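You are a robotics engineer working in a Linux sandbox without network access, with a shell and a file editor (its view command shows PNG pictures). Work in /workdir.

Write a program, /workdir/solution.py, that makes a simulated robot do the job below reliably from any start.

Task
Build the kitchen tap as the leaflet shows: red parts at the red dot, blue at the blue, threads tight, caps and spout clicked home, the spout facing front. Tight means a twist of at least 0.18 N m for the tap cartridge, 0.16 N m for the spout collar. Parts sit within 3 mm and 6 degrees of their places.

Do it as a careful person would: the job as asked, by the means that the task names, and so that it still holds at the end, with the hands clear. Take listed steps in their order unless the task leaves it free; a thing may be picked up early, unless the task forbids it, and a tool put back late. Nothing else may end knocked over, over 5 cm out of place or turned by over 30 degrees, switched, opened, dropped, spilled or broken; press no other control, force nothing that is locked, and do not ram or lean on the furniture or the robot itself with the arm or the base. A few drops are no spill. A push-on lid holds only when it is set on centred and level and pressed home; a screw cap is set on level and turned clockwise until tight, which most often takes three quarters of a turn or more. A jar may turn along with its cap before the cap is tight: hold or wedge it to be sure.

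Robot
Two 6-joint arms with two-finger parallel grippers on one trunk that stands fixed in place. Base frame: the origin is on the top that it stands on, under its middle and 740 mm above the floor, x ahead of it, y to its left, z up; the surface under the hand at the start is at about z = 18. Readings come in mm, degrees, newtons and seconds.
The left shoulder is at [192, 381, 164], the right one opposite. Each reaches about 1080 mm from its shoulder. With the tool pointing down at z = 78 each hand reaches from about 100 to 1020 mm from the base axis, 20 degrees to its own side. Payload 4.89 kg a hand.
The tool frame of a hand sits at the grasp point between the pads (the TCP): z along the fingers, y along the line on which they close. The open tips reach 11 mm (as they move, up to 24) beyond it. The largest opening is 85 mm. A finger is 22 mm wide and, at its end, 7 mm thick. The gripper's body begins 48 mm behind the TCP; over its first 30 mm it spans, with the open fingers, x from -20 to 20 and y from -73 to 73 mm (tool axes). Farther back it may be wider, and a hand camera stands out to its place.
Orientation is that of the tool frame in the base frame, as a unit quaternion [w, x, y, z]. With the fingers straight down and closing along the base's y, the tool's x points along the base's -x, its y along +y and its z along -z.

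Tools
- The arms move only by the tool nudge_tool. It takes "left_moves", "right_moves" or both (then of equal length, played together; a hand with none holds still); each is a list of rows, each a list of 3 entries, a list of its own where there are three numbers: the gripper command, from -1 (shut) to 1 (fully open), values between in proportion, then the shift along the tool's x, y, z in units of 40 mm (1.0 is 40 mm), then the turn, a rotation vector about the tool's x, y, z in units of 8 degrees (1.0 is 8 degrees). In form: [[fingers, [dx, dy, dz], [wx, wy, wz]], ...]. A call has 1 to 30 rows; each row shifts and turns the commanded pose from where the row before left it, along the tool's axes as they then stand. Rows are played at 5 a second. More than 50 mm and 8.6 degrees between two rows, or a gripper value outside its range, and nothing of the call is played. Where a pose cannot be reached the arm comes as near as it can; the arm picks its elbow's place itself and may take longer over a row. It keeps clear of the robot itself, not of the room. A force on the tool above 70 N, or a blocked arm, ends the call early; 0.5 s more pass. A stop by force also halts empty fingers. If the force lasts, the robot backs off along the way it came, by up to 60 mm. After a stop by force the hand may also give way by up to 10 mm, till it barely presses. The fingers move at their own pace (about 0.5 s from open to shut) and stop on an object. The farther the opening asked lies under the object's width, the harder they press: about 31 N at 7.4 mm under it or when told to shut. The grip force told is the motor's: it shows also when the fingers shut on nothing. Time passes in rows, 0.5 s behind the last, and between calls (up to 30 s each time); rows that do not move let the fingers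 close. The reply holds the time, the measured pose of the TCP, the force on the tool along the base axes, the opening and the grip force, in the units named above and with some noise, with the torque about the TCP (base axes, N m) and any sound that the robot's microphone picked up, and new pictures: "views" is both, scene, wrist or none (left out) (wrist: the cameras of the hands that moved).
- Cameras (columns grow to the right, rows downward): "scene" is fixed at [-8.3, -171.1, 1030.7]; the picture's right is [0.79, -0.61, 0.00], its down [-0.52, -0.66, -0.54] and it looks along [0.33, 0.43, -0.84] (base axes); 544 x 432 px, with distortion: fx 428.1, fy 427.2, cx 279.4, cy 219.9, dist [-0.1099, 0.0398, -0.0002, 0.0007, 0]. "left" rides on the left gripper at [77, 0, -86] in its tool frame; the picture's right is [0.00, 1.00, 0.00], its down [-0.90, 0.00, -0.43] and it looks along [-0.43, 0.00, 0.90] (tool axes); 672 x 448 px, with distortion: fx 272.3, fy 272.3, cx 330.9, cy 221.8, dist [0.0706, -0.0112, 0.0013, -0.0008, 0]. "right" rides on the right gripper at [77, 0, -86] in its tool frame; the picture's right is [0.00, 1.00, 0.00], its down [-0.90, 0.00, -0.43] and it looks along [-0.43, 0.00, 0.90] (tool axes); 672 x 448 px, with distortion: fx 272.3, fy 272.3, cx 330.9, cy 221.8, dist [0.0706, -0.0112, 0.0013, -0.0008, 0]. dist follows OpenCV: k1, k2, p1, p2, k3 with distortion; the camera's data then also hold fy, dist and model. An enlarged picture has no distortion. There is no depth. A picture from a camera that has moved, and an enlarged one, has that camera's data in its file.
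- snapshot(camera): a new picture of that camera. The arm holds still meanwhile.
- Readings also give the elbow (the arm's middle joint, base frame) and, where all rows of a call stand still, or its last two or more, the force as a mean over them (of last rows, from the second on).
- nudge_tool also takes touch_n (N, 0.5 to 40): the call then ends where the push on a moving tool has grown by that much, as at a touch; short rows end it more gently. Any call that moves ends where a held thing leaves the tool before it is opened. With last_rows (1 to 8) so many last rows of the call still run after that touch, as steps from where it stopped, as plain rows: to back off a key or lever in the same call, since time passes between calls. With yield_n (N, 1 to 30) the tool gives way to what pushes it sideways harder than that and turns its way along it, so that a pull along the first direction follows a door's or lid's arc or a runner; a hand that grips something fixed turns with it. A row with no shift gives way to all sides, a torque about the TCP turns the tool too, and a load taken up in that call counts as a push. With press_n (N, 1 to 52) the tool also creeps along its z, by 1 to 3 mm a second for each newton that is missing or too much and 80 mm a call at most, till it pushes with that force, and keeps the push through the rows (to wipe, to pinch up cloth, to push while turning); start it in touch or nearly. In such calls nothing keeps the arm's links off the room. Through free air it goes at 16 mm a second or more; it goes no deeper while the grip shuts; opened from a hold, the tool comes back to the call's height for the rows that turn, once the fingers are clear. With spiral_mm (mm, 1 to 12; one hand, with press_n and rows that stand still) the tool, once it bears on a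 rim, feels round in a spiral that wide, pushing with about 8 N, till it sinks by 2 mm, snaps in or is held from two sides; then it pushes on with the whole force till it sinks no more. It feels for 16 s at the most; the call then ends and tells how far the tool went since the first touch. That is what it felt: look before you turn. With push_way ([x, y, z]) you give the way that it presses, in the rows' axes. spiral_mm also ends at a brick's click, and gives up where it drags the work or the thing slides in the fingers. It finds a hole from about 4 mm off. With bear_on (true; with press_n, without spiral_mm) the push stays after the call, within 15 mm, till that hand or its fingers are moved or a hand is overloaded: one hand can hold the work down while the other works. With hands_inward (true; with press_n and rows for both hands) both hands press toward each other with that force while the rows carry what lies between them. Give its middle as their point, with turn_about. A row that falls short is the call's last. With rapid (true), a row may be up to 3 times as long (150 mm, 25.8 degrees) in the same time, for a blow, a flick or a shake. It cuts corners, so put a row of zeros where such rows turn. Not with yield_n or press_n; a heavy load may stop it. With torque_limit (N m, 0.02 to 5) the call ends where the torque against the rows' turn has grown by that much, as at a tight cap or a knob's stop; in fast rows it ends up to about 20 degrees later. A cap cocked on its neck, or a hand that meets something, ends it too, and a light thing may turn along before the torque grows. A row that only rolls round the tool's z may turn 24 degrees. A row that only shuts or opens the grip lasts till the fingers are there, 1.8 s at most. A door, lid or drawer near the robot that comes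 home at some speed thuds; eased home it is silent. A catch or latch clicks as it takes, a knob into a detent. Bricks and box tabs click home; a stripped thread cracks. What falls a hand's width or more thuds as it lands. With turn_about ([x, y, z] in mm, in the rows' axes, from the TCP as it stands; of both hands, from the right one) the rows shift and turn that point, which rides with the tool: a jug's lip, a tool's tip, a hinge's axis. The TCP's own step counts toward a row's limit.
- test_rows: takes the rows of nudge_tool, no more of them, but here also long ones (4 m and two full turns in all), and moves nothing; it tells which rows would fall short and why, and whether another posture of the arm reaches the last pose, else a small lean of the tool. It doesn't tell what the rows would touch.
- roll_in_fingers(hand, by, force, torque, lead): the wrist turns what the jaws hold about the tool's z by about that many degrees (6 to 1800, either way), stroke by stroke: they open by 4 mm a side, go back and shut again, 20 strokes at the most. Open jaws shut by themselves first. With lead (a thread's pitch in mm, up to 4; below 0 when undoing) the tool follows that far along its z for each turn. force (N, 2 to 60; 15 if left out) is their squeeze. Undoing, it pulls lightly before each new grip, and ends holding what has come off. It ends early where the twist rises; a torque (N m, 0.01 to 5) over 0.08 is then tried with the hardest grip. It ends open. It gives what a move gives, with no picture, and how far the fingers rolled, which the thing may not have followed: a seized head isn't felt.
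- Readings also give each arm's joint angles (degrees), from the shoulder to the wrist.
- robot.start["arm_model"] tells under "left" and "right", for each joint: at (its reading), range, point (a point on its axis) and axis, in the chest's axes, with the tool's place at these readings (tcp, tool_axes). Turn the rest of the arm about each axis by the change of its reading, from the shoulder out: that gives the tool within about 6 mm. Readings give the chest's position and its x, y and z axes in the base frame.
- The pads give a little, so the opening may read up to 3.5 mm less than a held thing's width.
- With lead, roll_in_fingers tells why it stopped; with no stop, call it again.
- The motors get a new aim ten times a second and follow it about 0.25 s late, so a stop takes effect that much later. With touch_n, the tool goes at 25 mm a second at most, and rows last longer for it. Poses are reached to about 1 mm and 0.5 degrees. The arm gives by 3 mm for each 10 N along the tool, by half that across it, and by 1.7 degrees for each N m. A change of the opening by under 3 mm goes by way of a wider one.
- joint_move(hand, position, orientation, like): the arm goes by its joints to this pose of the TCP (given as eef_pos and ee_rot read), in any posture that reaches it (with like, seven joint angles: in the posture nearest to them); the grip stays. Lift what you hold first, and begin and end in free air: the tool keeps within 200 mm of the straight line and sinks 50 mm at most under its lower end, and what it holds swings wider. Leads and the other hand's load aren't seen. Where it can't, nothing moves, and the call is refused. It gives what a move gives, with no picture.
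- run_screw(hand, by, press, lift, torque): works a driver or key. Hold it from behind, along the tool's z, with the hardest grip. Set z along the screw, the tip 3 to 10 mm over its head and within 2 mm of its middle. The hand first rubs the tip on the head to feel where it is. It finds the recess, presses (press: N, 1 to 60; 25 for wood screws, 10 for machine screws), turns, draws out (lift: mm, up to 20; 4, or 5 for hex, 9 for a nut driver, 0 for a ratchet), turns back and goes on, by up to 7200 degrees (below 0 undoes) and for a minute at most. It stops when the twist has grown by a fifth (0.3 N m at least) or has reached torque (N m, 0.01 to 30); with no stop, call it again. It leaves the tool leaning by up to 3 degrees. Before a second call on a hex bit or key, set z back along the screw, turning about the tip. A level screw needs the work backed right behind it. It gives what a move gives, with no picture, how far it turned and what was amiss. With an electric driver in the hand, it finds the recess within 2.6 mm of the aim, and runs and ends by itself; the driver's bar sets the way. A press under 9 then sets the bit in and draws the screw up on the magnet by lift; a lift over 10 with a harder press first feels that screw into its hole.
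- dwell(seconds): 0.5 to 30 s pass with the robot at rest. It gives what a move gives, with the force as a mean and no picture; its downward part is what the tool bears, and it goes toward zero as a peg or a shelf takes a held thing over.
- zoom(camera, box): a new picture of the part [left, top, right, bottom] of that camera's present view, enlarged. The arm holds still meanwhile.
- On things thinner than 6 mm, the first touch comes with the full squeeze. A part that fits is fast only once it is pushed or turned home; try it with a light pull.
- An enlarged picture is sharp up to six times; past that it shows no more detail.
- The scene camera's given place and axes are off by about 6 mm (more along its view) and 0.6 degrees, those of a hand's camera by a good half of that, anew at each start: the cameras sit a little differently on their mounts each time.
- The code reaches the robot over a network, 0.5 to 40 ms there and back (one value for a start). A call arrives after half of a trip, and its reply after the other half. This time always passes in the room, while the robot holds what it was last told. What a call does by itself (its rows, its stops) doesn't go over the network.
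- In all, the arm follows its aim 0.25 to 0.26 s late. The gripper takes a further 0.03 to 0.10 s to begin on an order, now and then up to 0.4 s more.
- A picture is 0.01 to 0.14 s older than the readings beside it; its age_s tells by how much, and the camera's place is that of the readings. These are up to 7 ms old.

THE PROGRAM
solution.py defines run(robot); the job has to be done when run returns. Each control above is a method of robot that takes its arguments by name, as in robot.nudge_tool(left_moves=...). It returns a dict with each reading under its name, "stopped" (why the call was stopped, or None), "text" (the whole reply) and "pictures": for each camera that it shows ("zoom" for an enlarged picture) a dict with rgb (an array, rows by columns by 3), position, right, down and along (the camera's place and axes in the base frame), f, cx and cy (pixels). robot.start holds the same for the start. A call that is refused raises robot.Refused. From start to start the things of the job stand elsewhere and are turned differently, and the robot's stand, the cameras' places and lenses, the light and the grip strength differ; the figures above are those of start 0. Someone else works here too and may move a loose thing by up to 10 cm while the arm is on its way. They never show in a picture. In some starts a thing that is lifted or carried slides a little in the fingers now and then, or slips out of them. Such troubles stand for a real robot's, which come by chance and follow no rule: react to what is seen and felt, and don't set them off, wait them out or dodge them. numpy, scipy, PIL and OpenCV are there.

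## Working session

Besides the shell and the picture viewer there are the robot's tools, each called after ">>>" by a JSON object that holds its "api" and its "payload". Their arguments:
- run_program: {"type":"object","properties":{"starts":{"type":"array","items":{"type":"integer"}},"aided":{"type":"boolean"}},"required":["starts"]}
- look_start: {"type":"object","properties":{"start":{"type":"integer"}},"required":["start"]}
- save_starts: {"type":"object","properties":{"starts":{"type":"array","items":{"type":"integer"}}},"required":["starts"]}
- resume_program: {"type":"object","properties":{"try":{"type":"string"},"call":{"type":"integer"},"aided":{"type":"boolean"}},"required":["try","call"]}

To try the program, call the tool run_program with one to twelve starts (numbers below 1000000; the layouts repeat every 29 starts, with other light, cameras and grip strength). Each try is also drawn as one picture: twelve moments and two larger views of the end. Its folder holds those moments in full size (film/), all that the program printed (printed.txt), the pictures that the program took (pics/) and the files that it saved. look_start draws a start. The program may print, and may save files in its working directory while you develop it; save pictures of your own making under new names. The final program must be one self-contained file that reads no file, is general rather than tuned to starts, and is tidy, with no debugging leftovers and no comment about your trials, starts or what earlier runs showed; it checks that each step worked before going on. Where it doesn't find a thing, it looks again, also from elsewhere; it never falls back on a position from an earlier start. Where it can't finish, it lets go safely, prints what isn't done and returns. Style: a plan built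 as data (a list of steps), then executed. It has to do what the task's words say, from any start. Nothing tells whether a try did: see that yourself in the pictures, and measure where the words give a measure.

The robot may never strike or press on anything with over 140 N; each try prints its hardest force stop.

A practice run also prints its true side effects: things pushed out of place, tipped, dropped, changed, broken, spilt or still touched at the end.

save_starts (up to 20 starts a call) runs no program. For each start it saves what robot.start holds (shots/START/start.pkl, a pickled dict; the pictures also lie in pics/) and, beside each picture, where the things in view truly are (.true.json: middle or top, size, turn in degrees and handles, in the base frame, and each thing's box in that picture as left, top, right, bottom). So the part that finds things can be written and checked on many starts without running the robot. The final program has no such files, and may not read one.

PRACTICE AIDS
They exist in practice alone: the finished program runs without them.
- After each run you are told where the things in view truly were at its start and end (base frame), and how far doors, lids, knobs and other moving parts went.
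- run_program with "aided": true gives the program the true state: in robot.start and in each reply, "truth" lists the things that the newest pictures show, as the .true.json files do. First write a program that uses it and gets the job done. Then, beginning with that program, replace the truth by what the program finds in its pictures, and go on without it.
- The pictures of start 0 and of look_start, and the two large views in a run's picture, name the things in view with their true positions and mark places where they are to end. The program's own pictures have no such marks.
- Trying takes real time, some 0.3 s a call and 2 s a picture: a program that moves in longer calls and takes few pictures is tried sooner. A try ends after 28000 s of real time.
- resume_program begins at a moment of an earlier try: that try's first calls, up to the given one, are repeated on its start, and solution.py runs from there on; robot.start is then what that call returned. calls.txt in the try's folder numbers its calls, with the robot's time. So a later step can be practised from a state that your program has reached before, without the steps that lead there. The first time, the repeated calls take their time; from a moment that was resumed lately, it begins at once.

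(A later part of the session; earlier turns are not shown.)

View /workdir/dev/v.png

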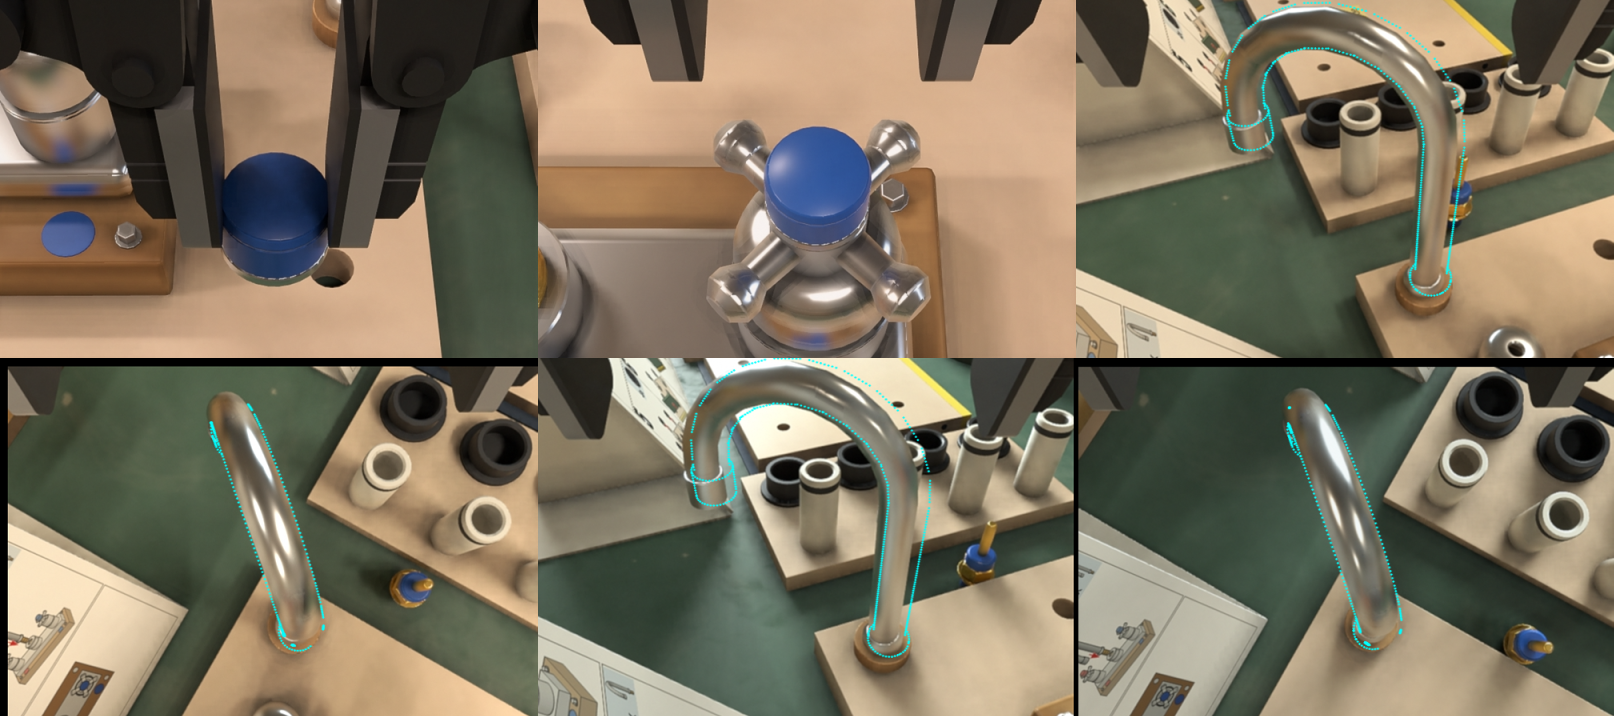

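```bash
cd /workdir; ls dev runs; cat dev/mk.sh; cat dev/p1_base.py
```

```text
dev:
__pycache__
cal0.npy
cal0.py
cal1.py
calib.pkl
collect.py
dat.py
ev.py
ev2.py
ev3.py
exhead.py
grid.py
m0.png
m1.png
mk.sh
mont.py
p1_base.py
p2_vision.py
p3_arm.py
rect.py
rz.py
t.py
tab.py
v.png
v1.png

runs:
002_start1
004_start0
005_start0
006_start0
007_start0
008_start0
009_start0
010_start0
011_start0
011_start29
011_start58
012_start1
012_start7
013_start10
013_start11
013_start13
013_start2
013_start20
013_start23
013_start26
013_start28
013_start3
013_start5
013_start6
013_start8
014_start20
014_start8
015_start20
cd /workdir/dev; cat p1_base.py p2_vision.py p3_arm.py $(ls p4_*.py p5_*.py 2>/dev/null) > t.py
"""Build the kitchen tap from its loose parts, in the order of the leaflet.

Lengths are in mm, angles in degrees, and poses are 4 x 4 matrices. A part's frame lies in the
middle of its underside, with z up along its axis. Parts are found by matching the edges and
colours of their known shapes to the pictures of the hand cameras.
"""
from collections import namedtuple
from dataclasses import dataclass, field
from functools import cache, cached_property
from itertools import product

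import cv2
import numpy as np
from scipy.optimize import least_squares
from scipy.spatial.transform import Rotation


class Trouble(Exception):
    """An action did not work as planned."""


# ---------------------------------------------------------------------------------------------
# Poses
# ---------------------------------------------------------------------------------------------

norm = np.linalg.norm
inverse = np.linalg.inv
UP = np.array([0.0, 0.0, 1.0])
DOWN = np.diag([-1.0, 1.0, -1.0, 1.0])


def pose_of(place=(0, 0, 0), axes=np.eye(3)):
    pose = np.eye(4)
    pose[:3, :3], pose[:3, 3] = axes[:3, :3], place
    return pose


def shift(x=0.0, y=0.0, z=0.0):
    return pose_of((x, y, z))


def turn(x=0.0, y=0.0, z=0.0):
    return pose_of(axes=cv2.Rodrigues(np.radians([x, y, z]))[0])


def origin(pose):
    return pose[:3, 3]


def carry(pose, points):
    return np.asarray(points, float) @ pose[:3, :3].T + origin(pose)


def unit(vectors):
    return vectors / (norm(vectors, axis=-1, keepdims=True) + 1e-12)


def angle_between(a, b):
    return np.degrees(np.arccos(np.clip(unit(a) @ unit(b), -1, 1)))


def heading(vector):
    return np.degrees(np.arctan2(vector[1], vector[0]))


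def wrapped(angle, period=360):
    return (angle + period / 2) % period - period / 2


def tilt_of(pose):
    return angle_between(pose[:3, 2], UP)


def turn_vector(pose):
    return Rotation.from_matrix(pose[:3, :3]).as_rotvec(degrees=True)


# ---------------------------------------------------------------------------------------------
# Solids, for keeping clear of things
# ---------------------------------------------------------------------------------------------

Solid = namedtuple("Solid", "pose half round")


def box(xs, ys, zs):
    spans = np.array([xs, ys, zs], float)
    return Solid(pose_of(spans.mean(1)), np.ptp(spans, axis=1) / 2, False)


def along(start, end):
    """A pose at start whose z points to end."""
    z = unit(np.subtract(end, start, dtype=float))
    x = unit(np.cross([0, 1, 0] if abs(z[1]) < 0.9 else [1, 0, 0], z))
    return pose_of(start, np.column_stack([x, np.cross(z, x), z]))


def rod(start, end, radius):
    half = norm(np.subtract(end, start)) / 2
    return Solid(along(start, end) @ shift(z=half), np.array([radius, radius, half]), True)


def post(radius, low, high, x=0.0, y=0.0):
    return rod((x, y, low), (x, y, high), radius)


def placed(pose, solids):
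    return [solid._replace(pose=pose @ solid.pose) for solid in solids]


class Obstacles:
    """Signed distances to a set of solids."""

    def __init__(self, solids):
        self.to_local = inverse([solid.pose for solid in solids])[:, :3]
        self.half = np.array([solid.half for solid in solids])[..., None]
        self.round = np.array([solid.round for solid in solids])

    def distances(self, points, which=slice(None)):
        """The distance of each point from each solid, one row for a solid."""
        local = np.abs(self.to_local[which] @ np.vstack([points.T, np.ones(len(points))]))
        is_round = self.round[which]
        local[is_round, 0] = np.hypot(local[is_round, 0], local[is_round, 1])
        local[is_round, 1] = 0
        local -= self.half[which]
        return norm(np.maximum(local, 0), axis=1) + np.minimum(local.max(1), 0)

    def gap(self, balls, enough=30.0):
        """The least distance of these balls (x, y, z, radius) from the solids, up to enough."""
        middle = balls[:, :3].mean(0, keepdims=True)
        reach = (norm(balls[:, :3] - middle, axis=1) + balls[:, 3]).max() + enough
        near = self.distances(middle)[:, 0] < reach
        if not near.any():
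            return enough
        return min(enough, (self.distances(balls[:, :3], near) - balls[:, 3]).min())


def as_balls(points, radius=0.0):
    return np.column_stack([points, np.full(len(points), radius)])


def carry_balls(pose, balls):
    return np.column_stack([carry(pose, balls[:, :3]), balls[:, 3]])


# ---------------------------------------------------------------------------------------------
# Shapes, for recognising things
# ---------------------------------------------------------------------------------------------

TINTS = {  # the logarithms of red over green and of blue over green
    "red": (0.85, -0.2), "blue": (-0.35, 0.45), "green": (-0.3, -0.37), "brass": (0.24, -0.66),
    "chrome": (0.06, -0.09), "board": (0.16, -0.21), "block": (0.31, -0.41), "mat": (-0.2, -0.17)}
COLOURS = list(TINTS)


def half_planes(radius, spacing):
    """Matrices that take (radius, height) to points spread round the z axis."""
    angles = np.linspace(0, 2 * np.pi, max(12, int(2 * np.pi * radius / spacing)), endpoint=False)
    return np.array([[[np.cos(angle), np.sin(angle), 0], UP] for angle in angles])


def spaced(start, end, count):
    return start + np.outer((np.arange(count) + 0.5) / max(count, 1), end - start)


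class Lathe:
    """A body of revolution. Its profile (radius, height) runs up the outside."""

    GRAIN = 0.125

    def __init__(self, profile, colour, pose=np.eye(4), creases=True, outline=True):
        self.profile = np.array(profile, float)
        self.colour, self.outline = COLOURS.index(colour), outline
        self.pose, self.to_local = pose, inverse(pose)
        runs = unit(np.diff(self.profile, axis=0))
        self.normals = np.column_stack([runs[:, 1], -runs[:, 0]])
        self.sharp = ((runs[1:] * runs[:-1]).sum(1) < np.cos(np.radians(32))) & creases
        corners = self.profile
        if norm(corners[0] - corners[-1]) > 0:
            corners = np.vstack([corners, [0, corners[-1, 1]], [0, corners[0, 1]]])
        self.low = np.array([0, corners[:, 1].min() - 1])
        cells = np.round((corners - self.low) / self.GRAIN).astype(np.int32)
        section = cv2.fillPoly(np.zeros(cells.max(0)[::-1] + 8, np.uint8), [cells], 1)
        self.section = cv2.erode(section, np.ones((5, 5))) > 0

    def contains(self, points):
        local = carry(self.to_local, points)
        rows = ((local[..., 2] - self.low[1]) / self.GRAIN).astype(int)
        columns = (np.hypot(local[..., 0], local[..., 1]) / self.GRAIN).astype(int)
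        height, width = self.section.shape
        return self.section[rows.clip(0, height - 1), columns.clip(0, width - 1)]

    @cache
    def rims(self, spacing):
        """Points round each corner of the profile, their tangents, both normals, and if sharp."""
        rims = []
        for k, corner in enumerate(self.profile[1:-1]):
            planes = half_planes(corner[0], spacing)
            rims.append((corner @ planes, np.cross(UP, planes[:, 0]), self.normals[k] @ planes,
                         self.normals[k + 1] @ planes, np.full(len(planes), self.sharp[k])))
        return [np.concatenate(column) for column in zip(*rims)]

    @cache
    def skin(self, spacing):
        """Points spread over the outer surface, and their normals."""
        rings = [(np.zeros((0, 3)), np.zeros((0, 3)))]
        for start, end, normal in zip(self.profile, self.profile[1:], self.normals):
            if norm(end - start) > 2.5 and normal[0] > -0.5:
                for point in spaced(start, end, np.ceil(norm(end - start) / spacing)):
                    planes = half_planes(point[0], spacing)
                    rings.append((point @ planes, normal @ planes))
        return [np.concatenate(column) for column in zip(*rings)]

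    def edges(self, eye, spacing):
        """Points and tangents of the creases and the outline, as seen from eye."""
        eye = carry(self.to_local, eye)
        points, tangents = [np.zeros((0, 3))], [np.zeros((0, 3))]
        if len(self.sharp):
            rim, runs, *normals, sharp = self.rims(spacing)
            below, above = ((normal * (eye - rim)).sum(1) > 0 for normal in normals)
            shown = np.where(sharp, below | above, below ^ above)
            points, tangents = [rim[shown]], [runs[shown]]
        for start, end, (out, up) in zip(self.profile, self.profile[1:], self.normals):
            lean, scale = out * start[0] - up * (eye[2] - start[1]), out * np.hypot(*eye[:2])
            if abs(lean) < abs(scale):
                steps = spaced(start, end, round(norm(end - start) / spacing))
                for side in (-1, 1):
                    angle = np.arctan2(eye[1], eye[0]) + side * np.arccos(lean / scale)
                    plane = np.array([[np.cos(angle), np.sin(angle), 0], UP])
                    points.append(steps @ plane)
                    tangents.append((0 * steps + [-up, out]) @ plane)
        return carry(self.pose, np.vstack(points)), np.vstack(tangents) @ self.pose[:3, :3].T

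    def faces(self, eye, spacing):
        """Points of the surface that is turned towards eye."""
        points, normals = self.skin(spacing)
        facing = (normals * unit(carry(self.to_local, eye) - points)).sum(1)
        return carry(self.pose, points[facing > 0.45])


class Shape:
    """A thing made of bodies of revolution, with simple solids that enclose it."""

    def __init__(self, lathes, solids, period=0):
        self.lathes, self.solids = lathes, solids
        self.colours = {lathe.colour for lathe in lathes if np.ptp(lathe.profile[:, 1]) > 2.5}
        self.period = period  # the least turn about z that leaves it unchanged; 0 if it is round
        rims = [carry(solid.pose, solid.half[1:] * [1, end] @ half_planes(solid.half[1], 6))
                for solid in solids for end in (-1, 1)]
        self.hull = np.vstack(rims)
        self.middle = (self.hull.min(0) + self.hull.max(0)) / 2
        self.radius = norm(self.hull - self.middle, axis=1).max()

    def in_sight(self, points, eye):
        depths = np.r_[0.7, 1.3, np.arange(2, 14, 1.0), np.linspace(14, 2 * self.radius, 24)]
        rays = points[:, None] + unit(eye - points)[:, None] * depths[:, None]
        return ~np.any([lathe.contains(rays).any(1) for lathe in self.lathes], axis=0)

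    def edges(self, eye, spacing):
        found = [lathe.edges(eye, spacing) for lathe in self.lathes if lathe.outline]
        points, tangents = (np.vstack(column) for column in zip(*found))
        shown = self.in_sight(points, eye)
        return points[shown], tangents[shown]

    def faces(self, eye, spacing):
        found = [lathe.faces(eye, spacing) for lathe in self.lathes]
        colours = np.repeat([lathe.colour for lathe in self.lathes], [len(f) for f in found])
        points = np.vstack(found)
        shown = self.in_sight(points, eye)
        return points[shown], colours[shown]


def washer_shape():
    profile = [(15.4, 0), (16, 0.6), (16, 2.4), (15.4, 3), (11.4, 3), (10.5, 2.1), (10.5, 0.9),
               (11.4, 0), (15.4, 0)]
    return Shape([Lathe(profile, "green")], [post(16, 0, 3)])


def cartridge_shape(colour):
    lathes = [Lathe([(0, 0), (8, 0), (9.6, 1.6), (9.6, 12.3), (0, 12.3)], colour),
              Lathe([(9.7, 12.3), (9.7, 20)], "brass"),
              Lathe([(9.7, 20), (15, 20), (15, 22), (12.4, 22)], "brass"),
              Lathe([(12.4, 22), (12.4, 33)], "brass", outline=False),
              Lathe([(0, 33), (11.5, 33), (11.5, 42), (10.5, 43), (4, 43)], colour),
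              Lathe([(4, 43), (4, 74.8), (2.8, 76), (0, 76)], "brass")]
    return Shape(lathes, [post(10, 0, 20), post(15, 20, 22), post(13.5, 22, 33),
                          post(11.5, 33, 43), post(4, 43, 76)])


def shroud_shape():
    profile = [(16.5, 0), (19.5, 0), (19.5, 17), (18.7, 20.5), (17, 23.2), (14, 25.7), (10, 26.4),
               (5.4, 26.4), (4.5, 25.5), (4.5, 23), (16.5, 22.4), (16.5, 0)]
    return Shape([Lathe(profile, "chrome")], [post(19.5, 0, 21), post(17, 21, 26.4)])


def handle_shape():
    hub = [(4.6, 0), (10.5, 0), (10.5, 15.2), (9.8, 16), (4.7, 16), (4.6, 0)]
    spoke = [(4.5, 10.5), (4, 19), (6.1, 23), (6.1, 26), (3.5, 29), (0, 29)]
    ends = [(29, 0, 9), (0, 29, 9), (-29, 0, 9), (0, -29, 9)]
    spokes = [Lathe(spoke, "chrome", along((0, 0, 9), end), creases=False) for end in ends]
    solids = [solid for lathe in spokes
              for solid in placed(lathe.pose, [post(4.5, 10, 21), post(6, 21, 28.5)])]
    return Shape([Lathe(hub, "chrome")] + spokes, [post(10.5, 0, 16)] + solids, period=90)


def cap_shape(colour):
    lathes = [Lathe([(0, 0), (10.5, 0), (10.5, 2)], "chrome"),
              Lathe([(0, 2), (10.3, 2), (10.3, 13.8), (9.5, 15.5), (5.5, 16.7), (0, 17)], colour,
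                    creases=False)]
    return Shape(lathes, [post(10.5, 0, 17)])


def collar_shape():
    profile = [(17, 0), (21.4, 0), (21.4, 17.2), (20.7, 18), (11.2, 18), (9.6, 16.5), (9.6, 14.5),
               (17, 14.5), (17, 0)]
    return Shape([Lathe(profile, "chrome")], [post(21.5, 0, 18)])


ARCH_HEIGHT, ARCH_RADIUS, PLUG_LENGTH = 125.0, 60.0, 34.0


def on_arch(angle):
    """The pose on the spout's centre line this far round its bend, with z along the tube."""
    return shift(ARCH_RADIUS, 0, ARCH_HEIGHT) @ turn(y=angle) @ shift(-ARCH_RADIUS)


def spout_shape():
    """The spout's frame lies under the bead above its plug, with x towards the outlet."""
    outlet = 2 * ARCH_RADIUS
    line = [(0, 0, 10), (0, 0, 48), (0, 0, 86)]
    line += [origin(on_arch(angle)) for angle in range(0, 181, 15)] + [(outlet, 0, 119)]
    pieces = list(zip(line, line[1:]))
    lathes = [Lathe([(10.7, 0), (10.7, norm(np.subtract(b, a)))], "chrome", along(a, b))
              for a, b in pieces]
    lathes += [Lathe([(0, 0), (13, 0), (14, 2), (14, 5), (11.5, 10), (0, 10)], "chrome",
                     creases=False),
               Lathe([(0, 100), (12.5, 100), (12.5, 119), (0, 119)], "chrome", shift(outlet))]
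    solids = [rod(a, b, 11.5) for a, b in pieces]
    solids += [post(9.2, -PLUG_LENGTH, 0), post(14, 0, 10), post(13, 100, 119, outlet)]
    return Shape(lathes, solids, period=360)


# ---------------------------------------------------------------------------------------------
# The work station, in the tap's frame: on the bench under the middle port, x to the back
# ---------------------------------------------------------------------------------------------

BOARD_HALF, BOARD_TOP = np.array([150.0, 240.0]), 26.0
PORT_OFFSET, DOT_OFFSET, DOT_RADIUS, DOT_TOP = 85.0, 41.0, 11.0, 56.0
PORT_TOP, THREAD_TOP = 101.6, 108.0
WASHER_PEGS, WASHER_PEG_TOP = [(-115, 195), (-115, -195)], 35.0
SMALL_PEGS = [(-115, 125), (-115, -45), (-115, -125), (110, 195)]
BOARD_HOLES = [(-40, 195), (-40, -195)]
SPOUT_HOLDER = np.array([109.0, -209.0, 38.0])


def dot_shape(colour):
    profile = [(DOT_RADIUS, -0.1), (DOT_RADIUS, 0), (0, 0)]
    return Shape([Lathe(profile, colour)], [post(DOT_RADIUS, -0.1, 0)])


def thread_shape():
    profile = [(15.6, -0.1), (15.6, 0), (10.9, 0), (9.55, -1.7), (9.55, -3), (15.6, -0.1)]
    return Shape([Lathe(profile, "brass")], [post(15.6, -3, 0)])


LANDMARKS = [(dot_shape("red"), (-DOT_OFFSET, PORT_OFFSET, DOT_TOP)),
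             (dot_shape("blue"), (-DOT_OFFSET, -PORT_OFFSET, DOT_TOP)),
             (thread_shape(), (0, 0, THREAD_TOP))]

BENCH = [box((-2000, 2000), (-2000, 2000), (-100, 0))]
BOARD = [box((-150, 150), (-240, 240), (0, BOARD_TOP))]
WASHER_SEATS = [post(12.5, BOARD_TOP, WASHER_PEG_TOP, *peg) for peg in WASHER_PEGS]
PEGS = ([post(9.5, BOARD_TOP, 38, *peg) for peg in WASHER_PEGS]
        + [post(3.7, BOARD_TOP, 33, *peg) for peg in SMALL_PEGS])
HOLDER = [post(20, BOARD_TOP, SPOUT_HOLDER[2], *SPOUT_HOLDER[:2])]
BLOCK = [box((-55, 55), (-125, 125), (BOARD_TOP, DOT_TOP))]
DECK = [box((-27, 27), (-113, 113), (DOT_TOP, 77))]
SIDE_PORTS = [post(21, 77, PORT_TOP, 0, side * PORT_OFFSET) for side in (-1, 1)]
MIDDLE_PORT = [post(22, 77, 94), post(16.7, 94, THREAD_TOP)]
BOLTS = [post(6, DOT_TOP, 63, x, y) for x in (-43, 43) for y in (-111, 111)]
LEAFLET = placed(shift(158) @ turn(y=24), [box((0, 300), (-1000, 300), (-50, 310))])
RACK = [box((-150, 150), (-900, -300), (0, 18))]
ON_RACK = ([box((-150, 150), (-900, -380), (18, 60))]
           + [post(16.5, 18, 99, x, -335) for x in (-115, -40, 35, 110)])
SUPPORTS = BENCH + RACK + BOARD + WASHER_SEATS + BLOCK + DECK
UPRIGHTS = HOLDER + SIDE_PORTS + MIDDLE_PORT + BOLTS + LEAFLET + ON_RACK
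FIXTURES = SUPPORTS + UPRIGHTS + PEGS
FLOORS = np.array([solid.pose[2, 3] + solid.half[2] for solid in SUPPORTS])
```

```bash
cd /workdir; cat dev/p2_vision.py
```

```text
# ---------------------------------------------------------------------------------------------
# Finding shapes in pictures
# ---------------------------------------------------------------------------------------------

DIRECTIONS = 12
Sketch = namedtuple("Sketch", "edges tangents faces colours share")


class View:
    """An enlarged picture from a hand camera."""

    def __init__(self, picture, tool, mount, fingers=(), cast=(0, 0)):
        self.rgb = cv2.GaussianBlur(picture["rgb"].astype(np.float32), (0, 0), 1.0)
        self.size = np.array(self.rgb.shape[1::-1])
        self.focal, self.centre = picture["f"], np.array([picture["cx"], picture["cy"]]) - 0.5
        self.tool, self.camera = tool, tool @ mount
        self.fingers, self.cast = placed(tool, fingers), cast

    @property
    def eye(self):
        return origin(self.camera)

    def project(self, points):
        local = (points - self.eye) @ self.camera[:3, :3]
        return local[..., :2] / np.maximum(local[..., 2:], 1) * self.focal + self.centre

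    def on_level(self, pixels, height):
        """The points at this height that are seen at these pixels."""
        rays = np.column_stack([(pixels - self.centre) / self.focal, np.ones(len(pixels))])
        rays = rays @ self.camera[:3, :3].T
        return self.eye + rays * (height - self.eye[2]) / rays[:, 2:]

    def frames(self, points):
        pixels = self.project(points)
        return np.all((pixels > 0) & (pixels < self.size - 1), axis=-1)

    def sample(self, layers, which, pixels):
        columns, rows = np.moveaxis(np.clip(pixels + 0.5, 0, self.size - 1).astype(int), -1, 0)
        return layers[which, rows, columns]

    @cached_property
    def tints(self):
        levels = np.log(self.rgb + 8)
        return np.array([levels[..., 0], levels[..., 2]]) - levels[..., 1]

    @cached_property
    def colour_shares(self):
        """For each known colour, how surely each pixel has it."""
        known = np.add(list(TINTS.values()), self.cast, dtype=np.float32)[..., None, None]
        misfit = ((self.tints - known) ** 2).sum(1) / 0.012
        weights = np.exp(misfit.min(0) - misfit)
        return weights / weights.sum(0)

    @cached_property
    def edge_distances(self):
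        """By direction, row and column: the distances to the nearest faint and strong edge."""
        levels = 500 * np.log(self.rgb + 80)
        across, down = (cv2.Sobel(levels, -1, *order).astype(np.int16) for order in ((1, 0), (0, 1)))
        least = max(20, 2.2 * np.percentile(np.hypot(across, down).max(2), 35))
        direction = np.angle(((down - 1j * across) ** 2).sum(2)) / (2 * np.pi) * DIRECTIONS
        distances = np.empty((DIRECTIONS, *direction.shape, 2), np.float16)
        for kind, limit in enumerate((least, 75)):
            edges = np.nonzero(cv2.Canny(across, down, limit, 1.7 * limit, L2gradient=True))
            for k in range(DIRECTIONS):
                blank = np.ones(direction.shape, np.uint8)
                blank[edges] = np.abs(wrapped(direction[edges] - k, DIRECTIONS)) > 1.2
                distances[k, ..., kind] = cv2.distanceTransform(blank, cv2.DIST_L2, 5).clip(0, 999)
        return distances

    def sees(self, points, blockers):
        """Which points are in the picture, with none of the blockers in front of them."""
        shown = self.frames(points)
        if shown.any():
            middle = points.mean(0)
            depths = np.geomspace(1, norm(self.eye - middle), 60)
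            line = middle + np.outer(depths, unit(self.eye - middle))
            near = blockers.distances(line) < norm(points - middle, axis=1).max()
            if near.any():
                rays = points[:, None] + unit(self.eye - points)[:, None] * depths[near.any(0), None]
                inside = blockers.distances(rays.reshape(-1, 3), near.any(1)).min(0) < -0.8
                shown &= ~inside.reshape(rays.shape[:2]).any(1)
        return shown

    def sketch(self, shape, pose, blockers=None, detail=14):
        """What this view would show of the shape, in the shape's frame."""
        eye, spacing = carry(inverse(pose), self.eye), min(shape.radius / detail, 40 / detail)
        edges, tangents = shape.edges(eye, spacing)
        faces, colours = shape.faces(eye, 2.5 * spacing)
        shown = np.ones(len(edges) + len(faces), bool)
        if blockers is not None:
            shown = self.sees(carry(pose, np.vstack([edges, faces])), Obstacles(blockers + self.fingers))
        on_edge, on_face = np.split(shown, [len(edges)])
        return Sketch(edges[on_edge], tangents[on_edge], faces[on_face], colours[on_face], on_edge.mean())

    def agreement(self, sketch, poses, tolerance):
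        """How well edges and colours agree with the picture, from 0 to 1, for each pose."""
        if len(sketch.edges) < 8 or not len(sketch.faces):
            return np.zeros((2, len(poses)))
        edges, ahead, faces = (self.project(points @ poses[:, :3, :3].swapaxes(1, 2) + poses[:, None, :3, 3])
                               for points in (sketch.edges, sketch.edges + sketch.tangents, sketch.faces))
        runs = ahead - edges
        direction = np.round(np.arctan2(runs[..., 1], runs[..., 0]) / np.pi * DIRECTIONS).astype(int)
        reach = max(1.2, tolerance * self.focal / norm(origin(poses[0]) - self.eye))
        misses = self.sample(self.edge_distances, direction % DIRECTIONS, edges).astype(np.float32)
        return np.array([(1 / (1 + (misses / reach) ** 2)).mean((1, 2)),
                         self.sample(self.colour_shares, sketch.colours, faces).mean(1)])


Match = namedtuple("Match", "score pose")


def varied(shape, pose, changes, axes, floor):
    """The pose shifted and turned about the shape's middle, set down on the floor if there is one."""
    turns = Rotation.from_rotvec(changes[:, 3:] @ axes.T, degrees=True).as_matrix()
    poses = np.tile(pose, (len(changes), 1, 1))
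    poses[:, :3, :3] = turns @ pose[:3, :3]
    poses[:, :3, 3] = carry(pose, shape.middle) - poses[:, :3, :3] @ shape.middle
    if floor is not None:
        poses[:, 2, 3] = floor - (poses[:, 2, :3] @ shape.hull.T).min(1)
    poses[:, :3, 3] += changes[:, :3] @ axes.T
    return poses


def mismatch(shape, pose, other):
    """How far the shape's axis in one pose is from its axis in the other, at the worse end."""
    ends = shape.middle + np.outer([-1, 1], UP) * shape.radius
    return norm(carry(pose, ends) - carry(other, ends), axis=1).max()


def rate(views, shape, pose, blockers):
    """How well the pictures show the shape in this pose, from 0 to 1."""
    sketches = [view.sketch(shape, pose, blockers) for view in views]
    edges, colours = sum(sketch.share * view.agreement(sketch, pose[None], 0.6)[:, 0]
                         for view, sketch in zip(views, sketches))
    seen = max(0.3, sum(sketch.share for sketch in sketches))
    return edges / seen * min(1, 0.3 + 2 * colours / seen)


def fit(views, shape, pose, spread, blockers, axes=np.eye(3), floor=None, rounds=16):
    """The best match near a pose that may be off by spread: three shifts, then three turns."""
    random = np.random.default_rng(0)
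    best, scatter = np.zeros((1, 6)), np.diag(spread)
    for k, tolerance in enumerate(np.geomspace(0.6 * max(*spread[:3], 1), 0.15, rounds)):
        if k % 3 == 0:
            sketches = [view.sketch(shape, varied(shape, pose, best, axes, floor)[0], blockers)
                        for view in views]
        changes = best + random.normal(size=(120, len(scatter))) @ scatter
        poses = varied(shape, pose, changes, axes, floor)
        weights = np.array([1, min(0.6, tolerance / 4)])
        scores = sum(sketch.share * weights @ view.agreement(sketch, poses, tolerance)
                     for view, sketch in zip(views, sketches))
        scores -= 0.003 * ((changes / np.maximum(spread, 1e-6)) ** 2).sum(1)
        leaders = changes[np.argsort(-scores)[:14]]
        best, scatter = leaders.mean(0, keepdims=True), (leaders - best) / np.sqrt(len(leaders))
    pose = varied(shape, pose, best, axes, floor)[0]
    return Match(rate(views, shape, pose, blockers), pose)


def likely_pixels(view, shape):
    """A grid of the pixels that have the shape's colours and edges of all directions near them."""
    per_mm = view.focal / view.eye[2]
    stride, reach = max(1, round(2.2 * per_mm)), shape.radius * per_mm
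    likely = view.edge_distances[:, ::stride, ::stride, 0].max(0) < 1.1 * reach
    for colour in shape.colours:
        share = view.colour_shares[colour, ::stride, ::stride]
        likely &= cv2.GaussianBlur(share, (0, 0), reach / stride / 2.5) > 0.1 / len(shape.colours)
    return np.argwhere(likely)[:, ::-1] * stride


def scan(view, shape, rests, station):
    """Rough matches for the shape lying, turned like one of the rests, on one of the floors."""
    pixels = likely_pixels(view, shape)
    for rest, floor in product(rests, station.floors):
        pose = varied(shape, rest, np.zeros((1, 6)), np.eye(3), floor)[0]
        middle = carry(pose, shape.middle)
        places = view.on_level(pixels, middle[2])
        places = places[station.may_rest(places, floor)]
        for tile in np.unique(places // 70, axis=0):
            near = places[np.all(places // 70 == tile, axis=1)]
            poses = np.tile(pose, (len(near), 1, 1))
            poses[:, :3, 3] += near - middle
            edges, colours = view.agreement(view.sketch(shape, poses.mean(0), detail=8), poses, 2.0)
            scores = edges * np.minimum(1, 0.3 + colours)
            for k in np.argsort(-scores)[:40]:
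                yield Match(scores[k], poses[k]), floor


def search(views, shape, rests, station, most):
    """The best matches of the shape anywhere in the views, in different places."""
    rough = [found for view in views for found in scan(view, shape, rests, station)]
    matches, tried = [], []
    for match, floor in sorted(rough, key=lambda found: -found[0].score):
        if len(tried) == most or match.score < 0.3:
            break
        if all(mismatch(shape, match.pose, other) > shape.radius / 2 for other in tried):
            tried.append(match.pose)
            seen_in = [view for view in views if view.frames(carry(match.pose, shape.middle))]
            sway = 0 if abs(match.pose[2, 2]) == 1 else 6
            matches.append(fit(seen_in, shape, match.pose, (2.5, 2.5, 0, sway, sway, 6),
                               station.blockers, floor=floor, rounds=12))
    return sorted(matches, key=lambda match: -match.score)


def spots(view, colour, height):
    """Where the patches of a colour lie, if they are at this height."""
    mask = (view.colour_shares[COLOURS.index(colour)] > 0.5).astype(np.uint8)
    _, _, stats, centres = cv2.connectedComponentsWithStats(mask)
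    places = view.on_level(centres[1:], height)
    areas = stats[1:, cv2.CC_STAT_AREA] * ((view.eye[2] - height) / view.focal) ** 2
    return places[(areas > 150) & (areas < 2500)]


def spot_tap(view):
    """The rough pose of the tap, from its two dots and the brass thread behind them, or None."""
    found = []
    for red, blue, thread in product(spots(view, "red", DOT_TOP), spots(view, "blue", DOT_TOP),
                                     spots(view, "brass", THREAD_TOP - 5)):
        tap = shift(*(red + blue) / 2) @ turn(z=heading(red - blue) - 90) @ shift(DOT_OFFSET, 0, -DOT_TOP)
        misfit = abs(norm(red - blue) - 2 * PORT_OFFSET) + norm((thread - origin(tap))[:2])
        found.append(Match(-misfit, tap))
    best = max(found, key=lambda match: match.score, default=None)
    return best.pose if best and best.score > -18 else None


def solve_mount(sightings, mount, tap):
    """The camera's pose on the hand and the tap's pose that explain (view, landmark, pixel) best."""
    def corrected(values):
        return (mount @ shift(*values[:3]) @ turn(*values[3:6]),
                tap @ shift(*values[6:9]) @ turn(z=values[9]))

    def misses(values):
        new_mount, new_tap = corrected(values)
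        seen = [carry(inverse(view.tool @ new_mount) @ new_tap, place) for view, place, _ in sightings]
        return np.array([point[:2] - (pixel - view.centre) / view.focal * point[2]
                         for point, (view, _, pixel) in zip(seen, sightings)])

    likely = np.array([6, 6, 6, 0.6, 0.6, 0.6, 30, 30, 2, 5])
    values = least_squares(lambda v: np.r_[misses(v).ravel() / 0.15, v / likely], np.zeros(10),
                           loss="soft_l1").x
    return *corrected(values), norm(misses(values), axis=1)
```

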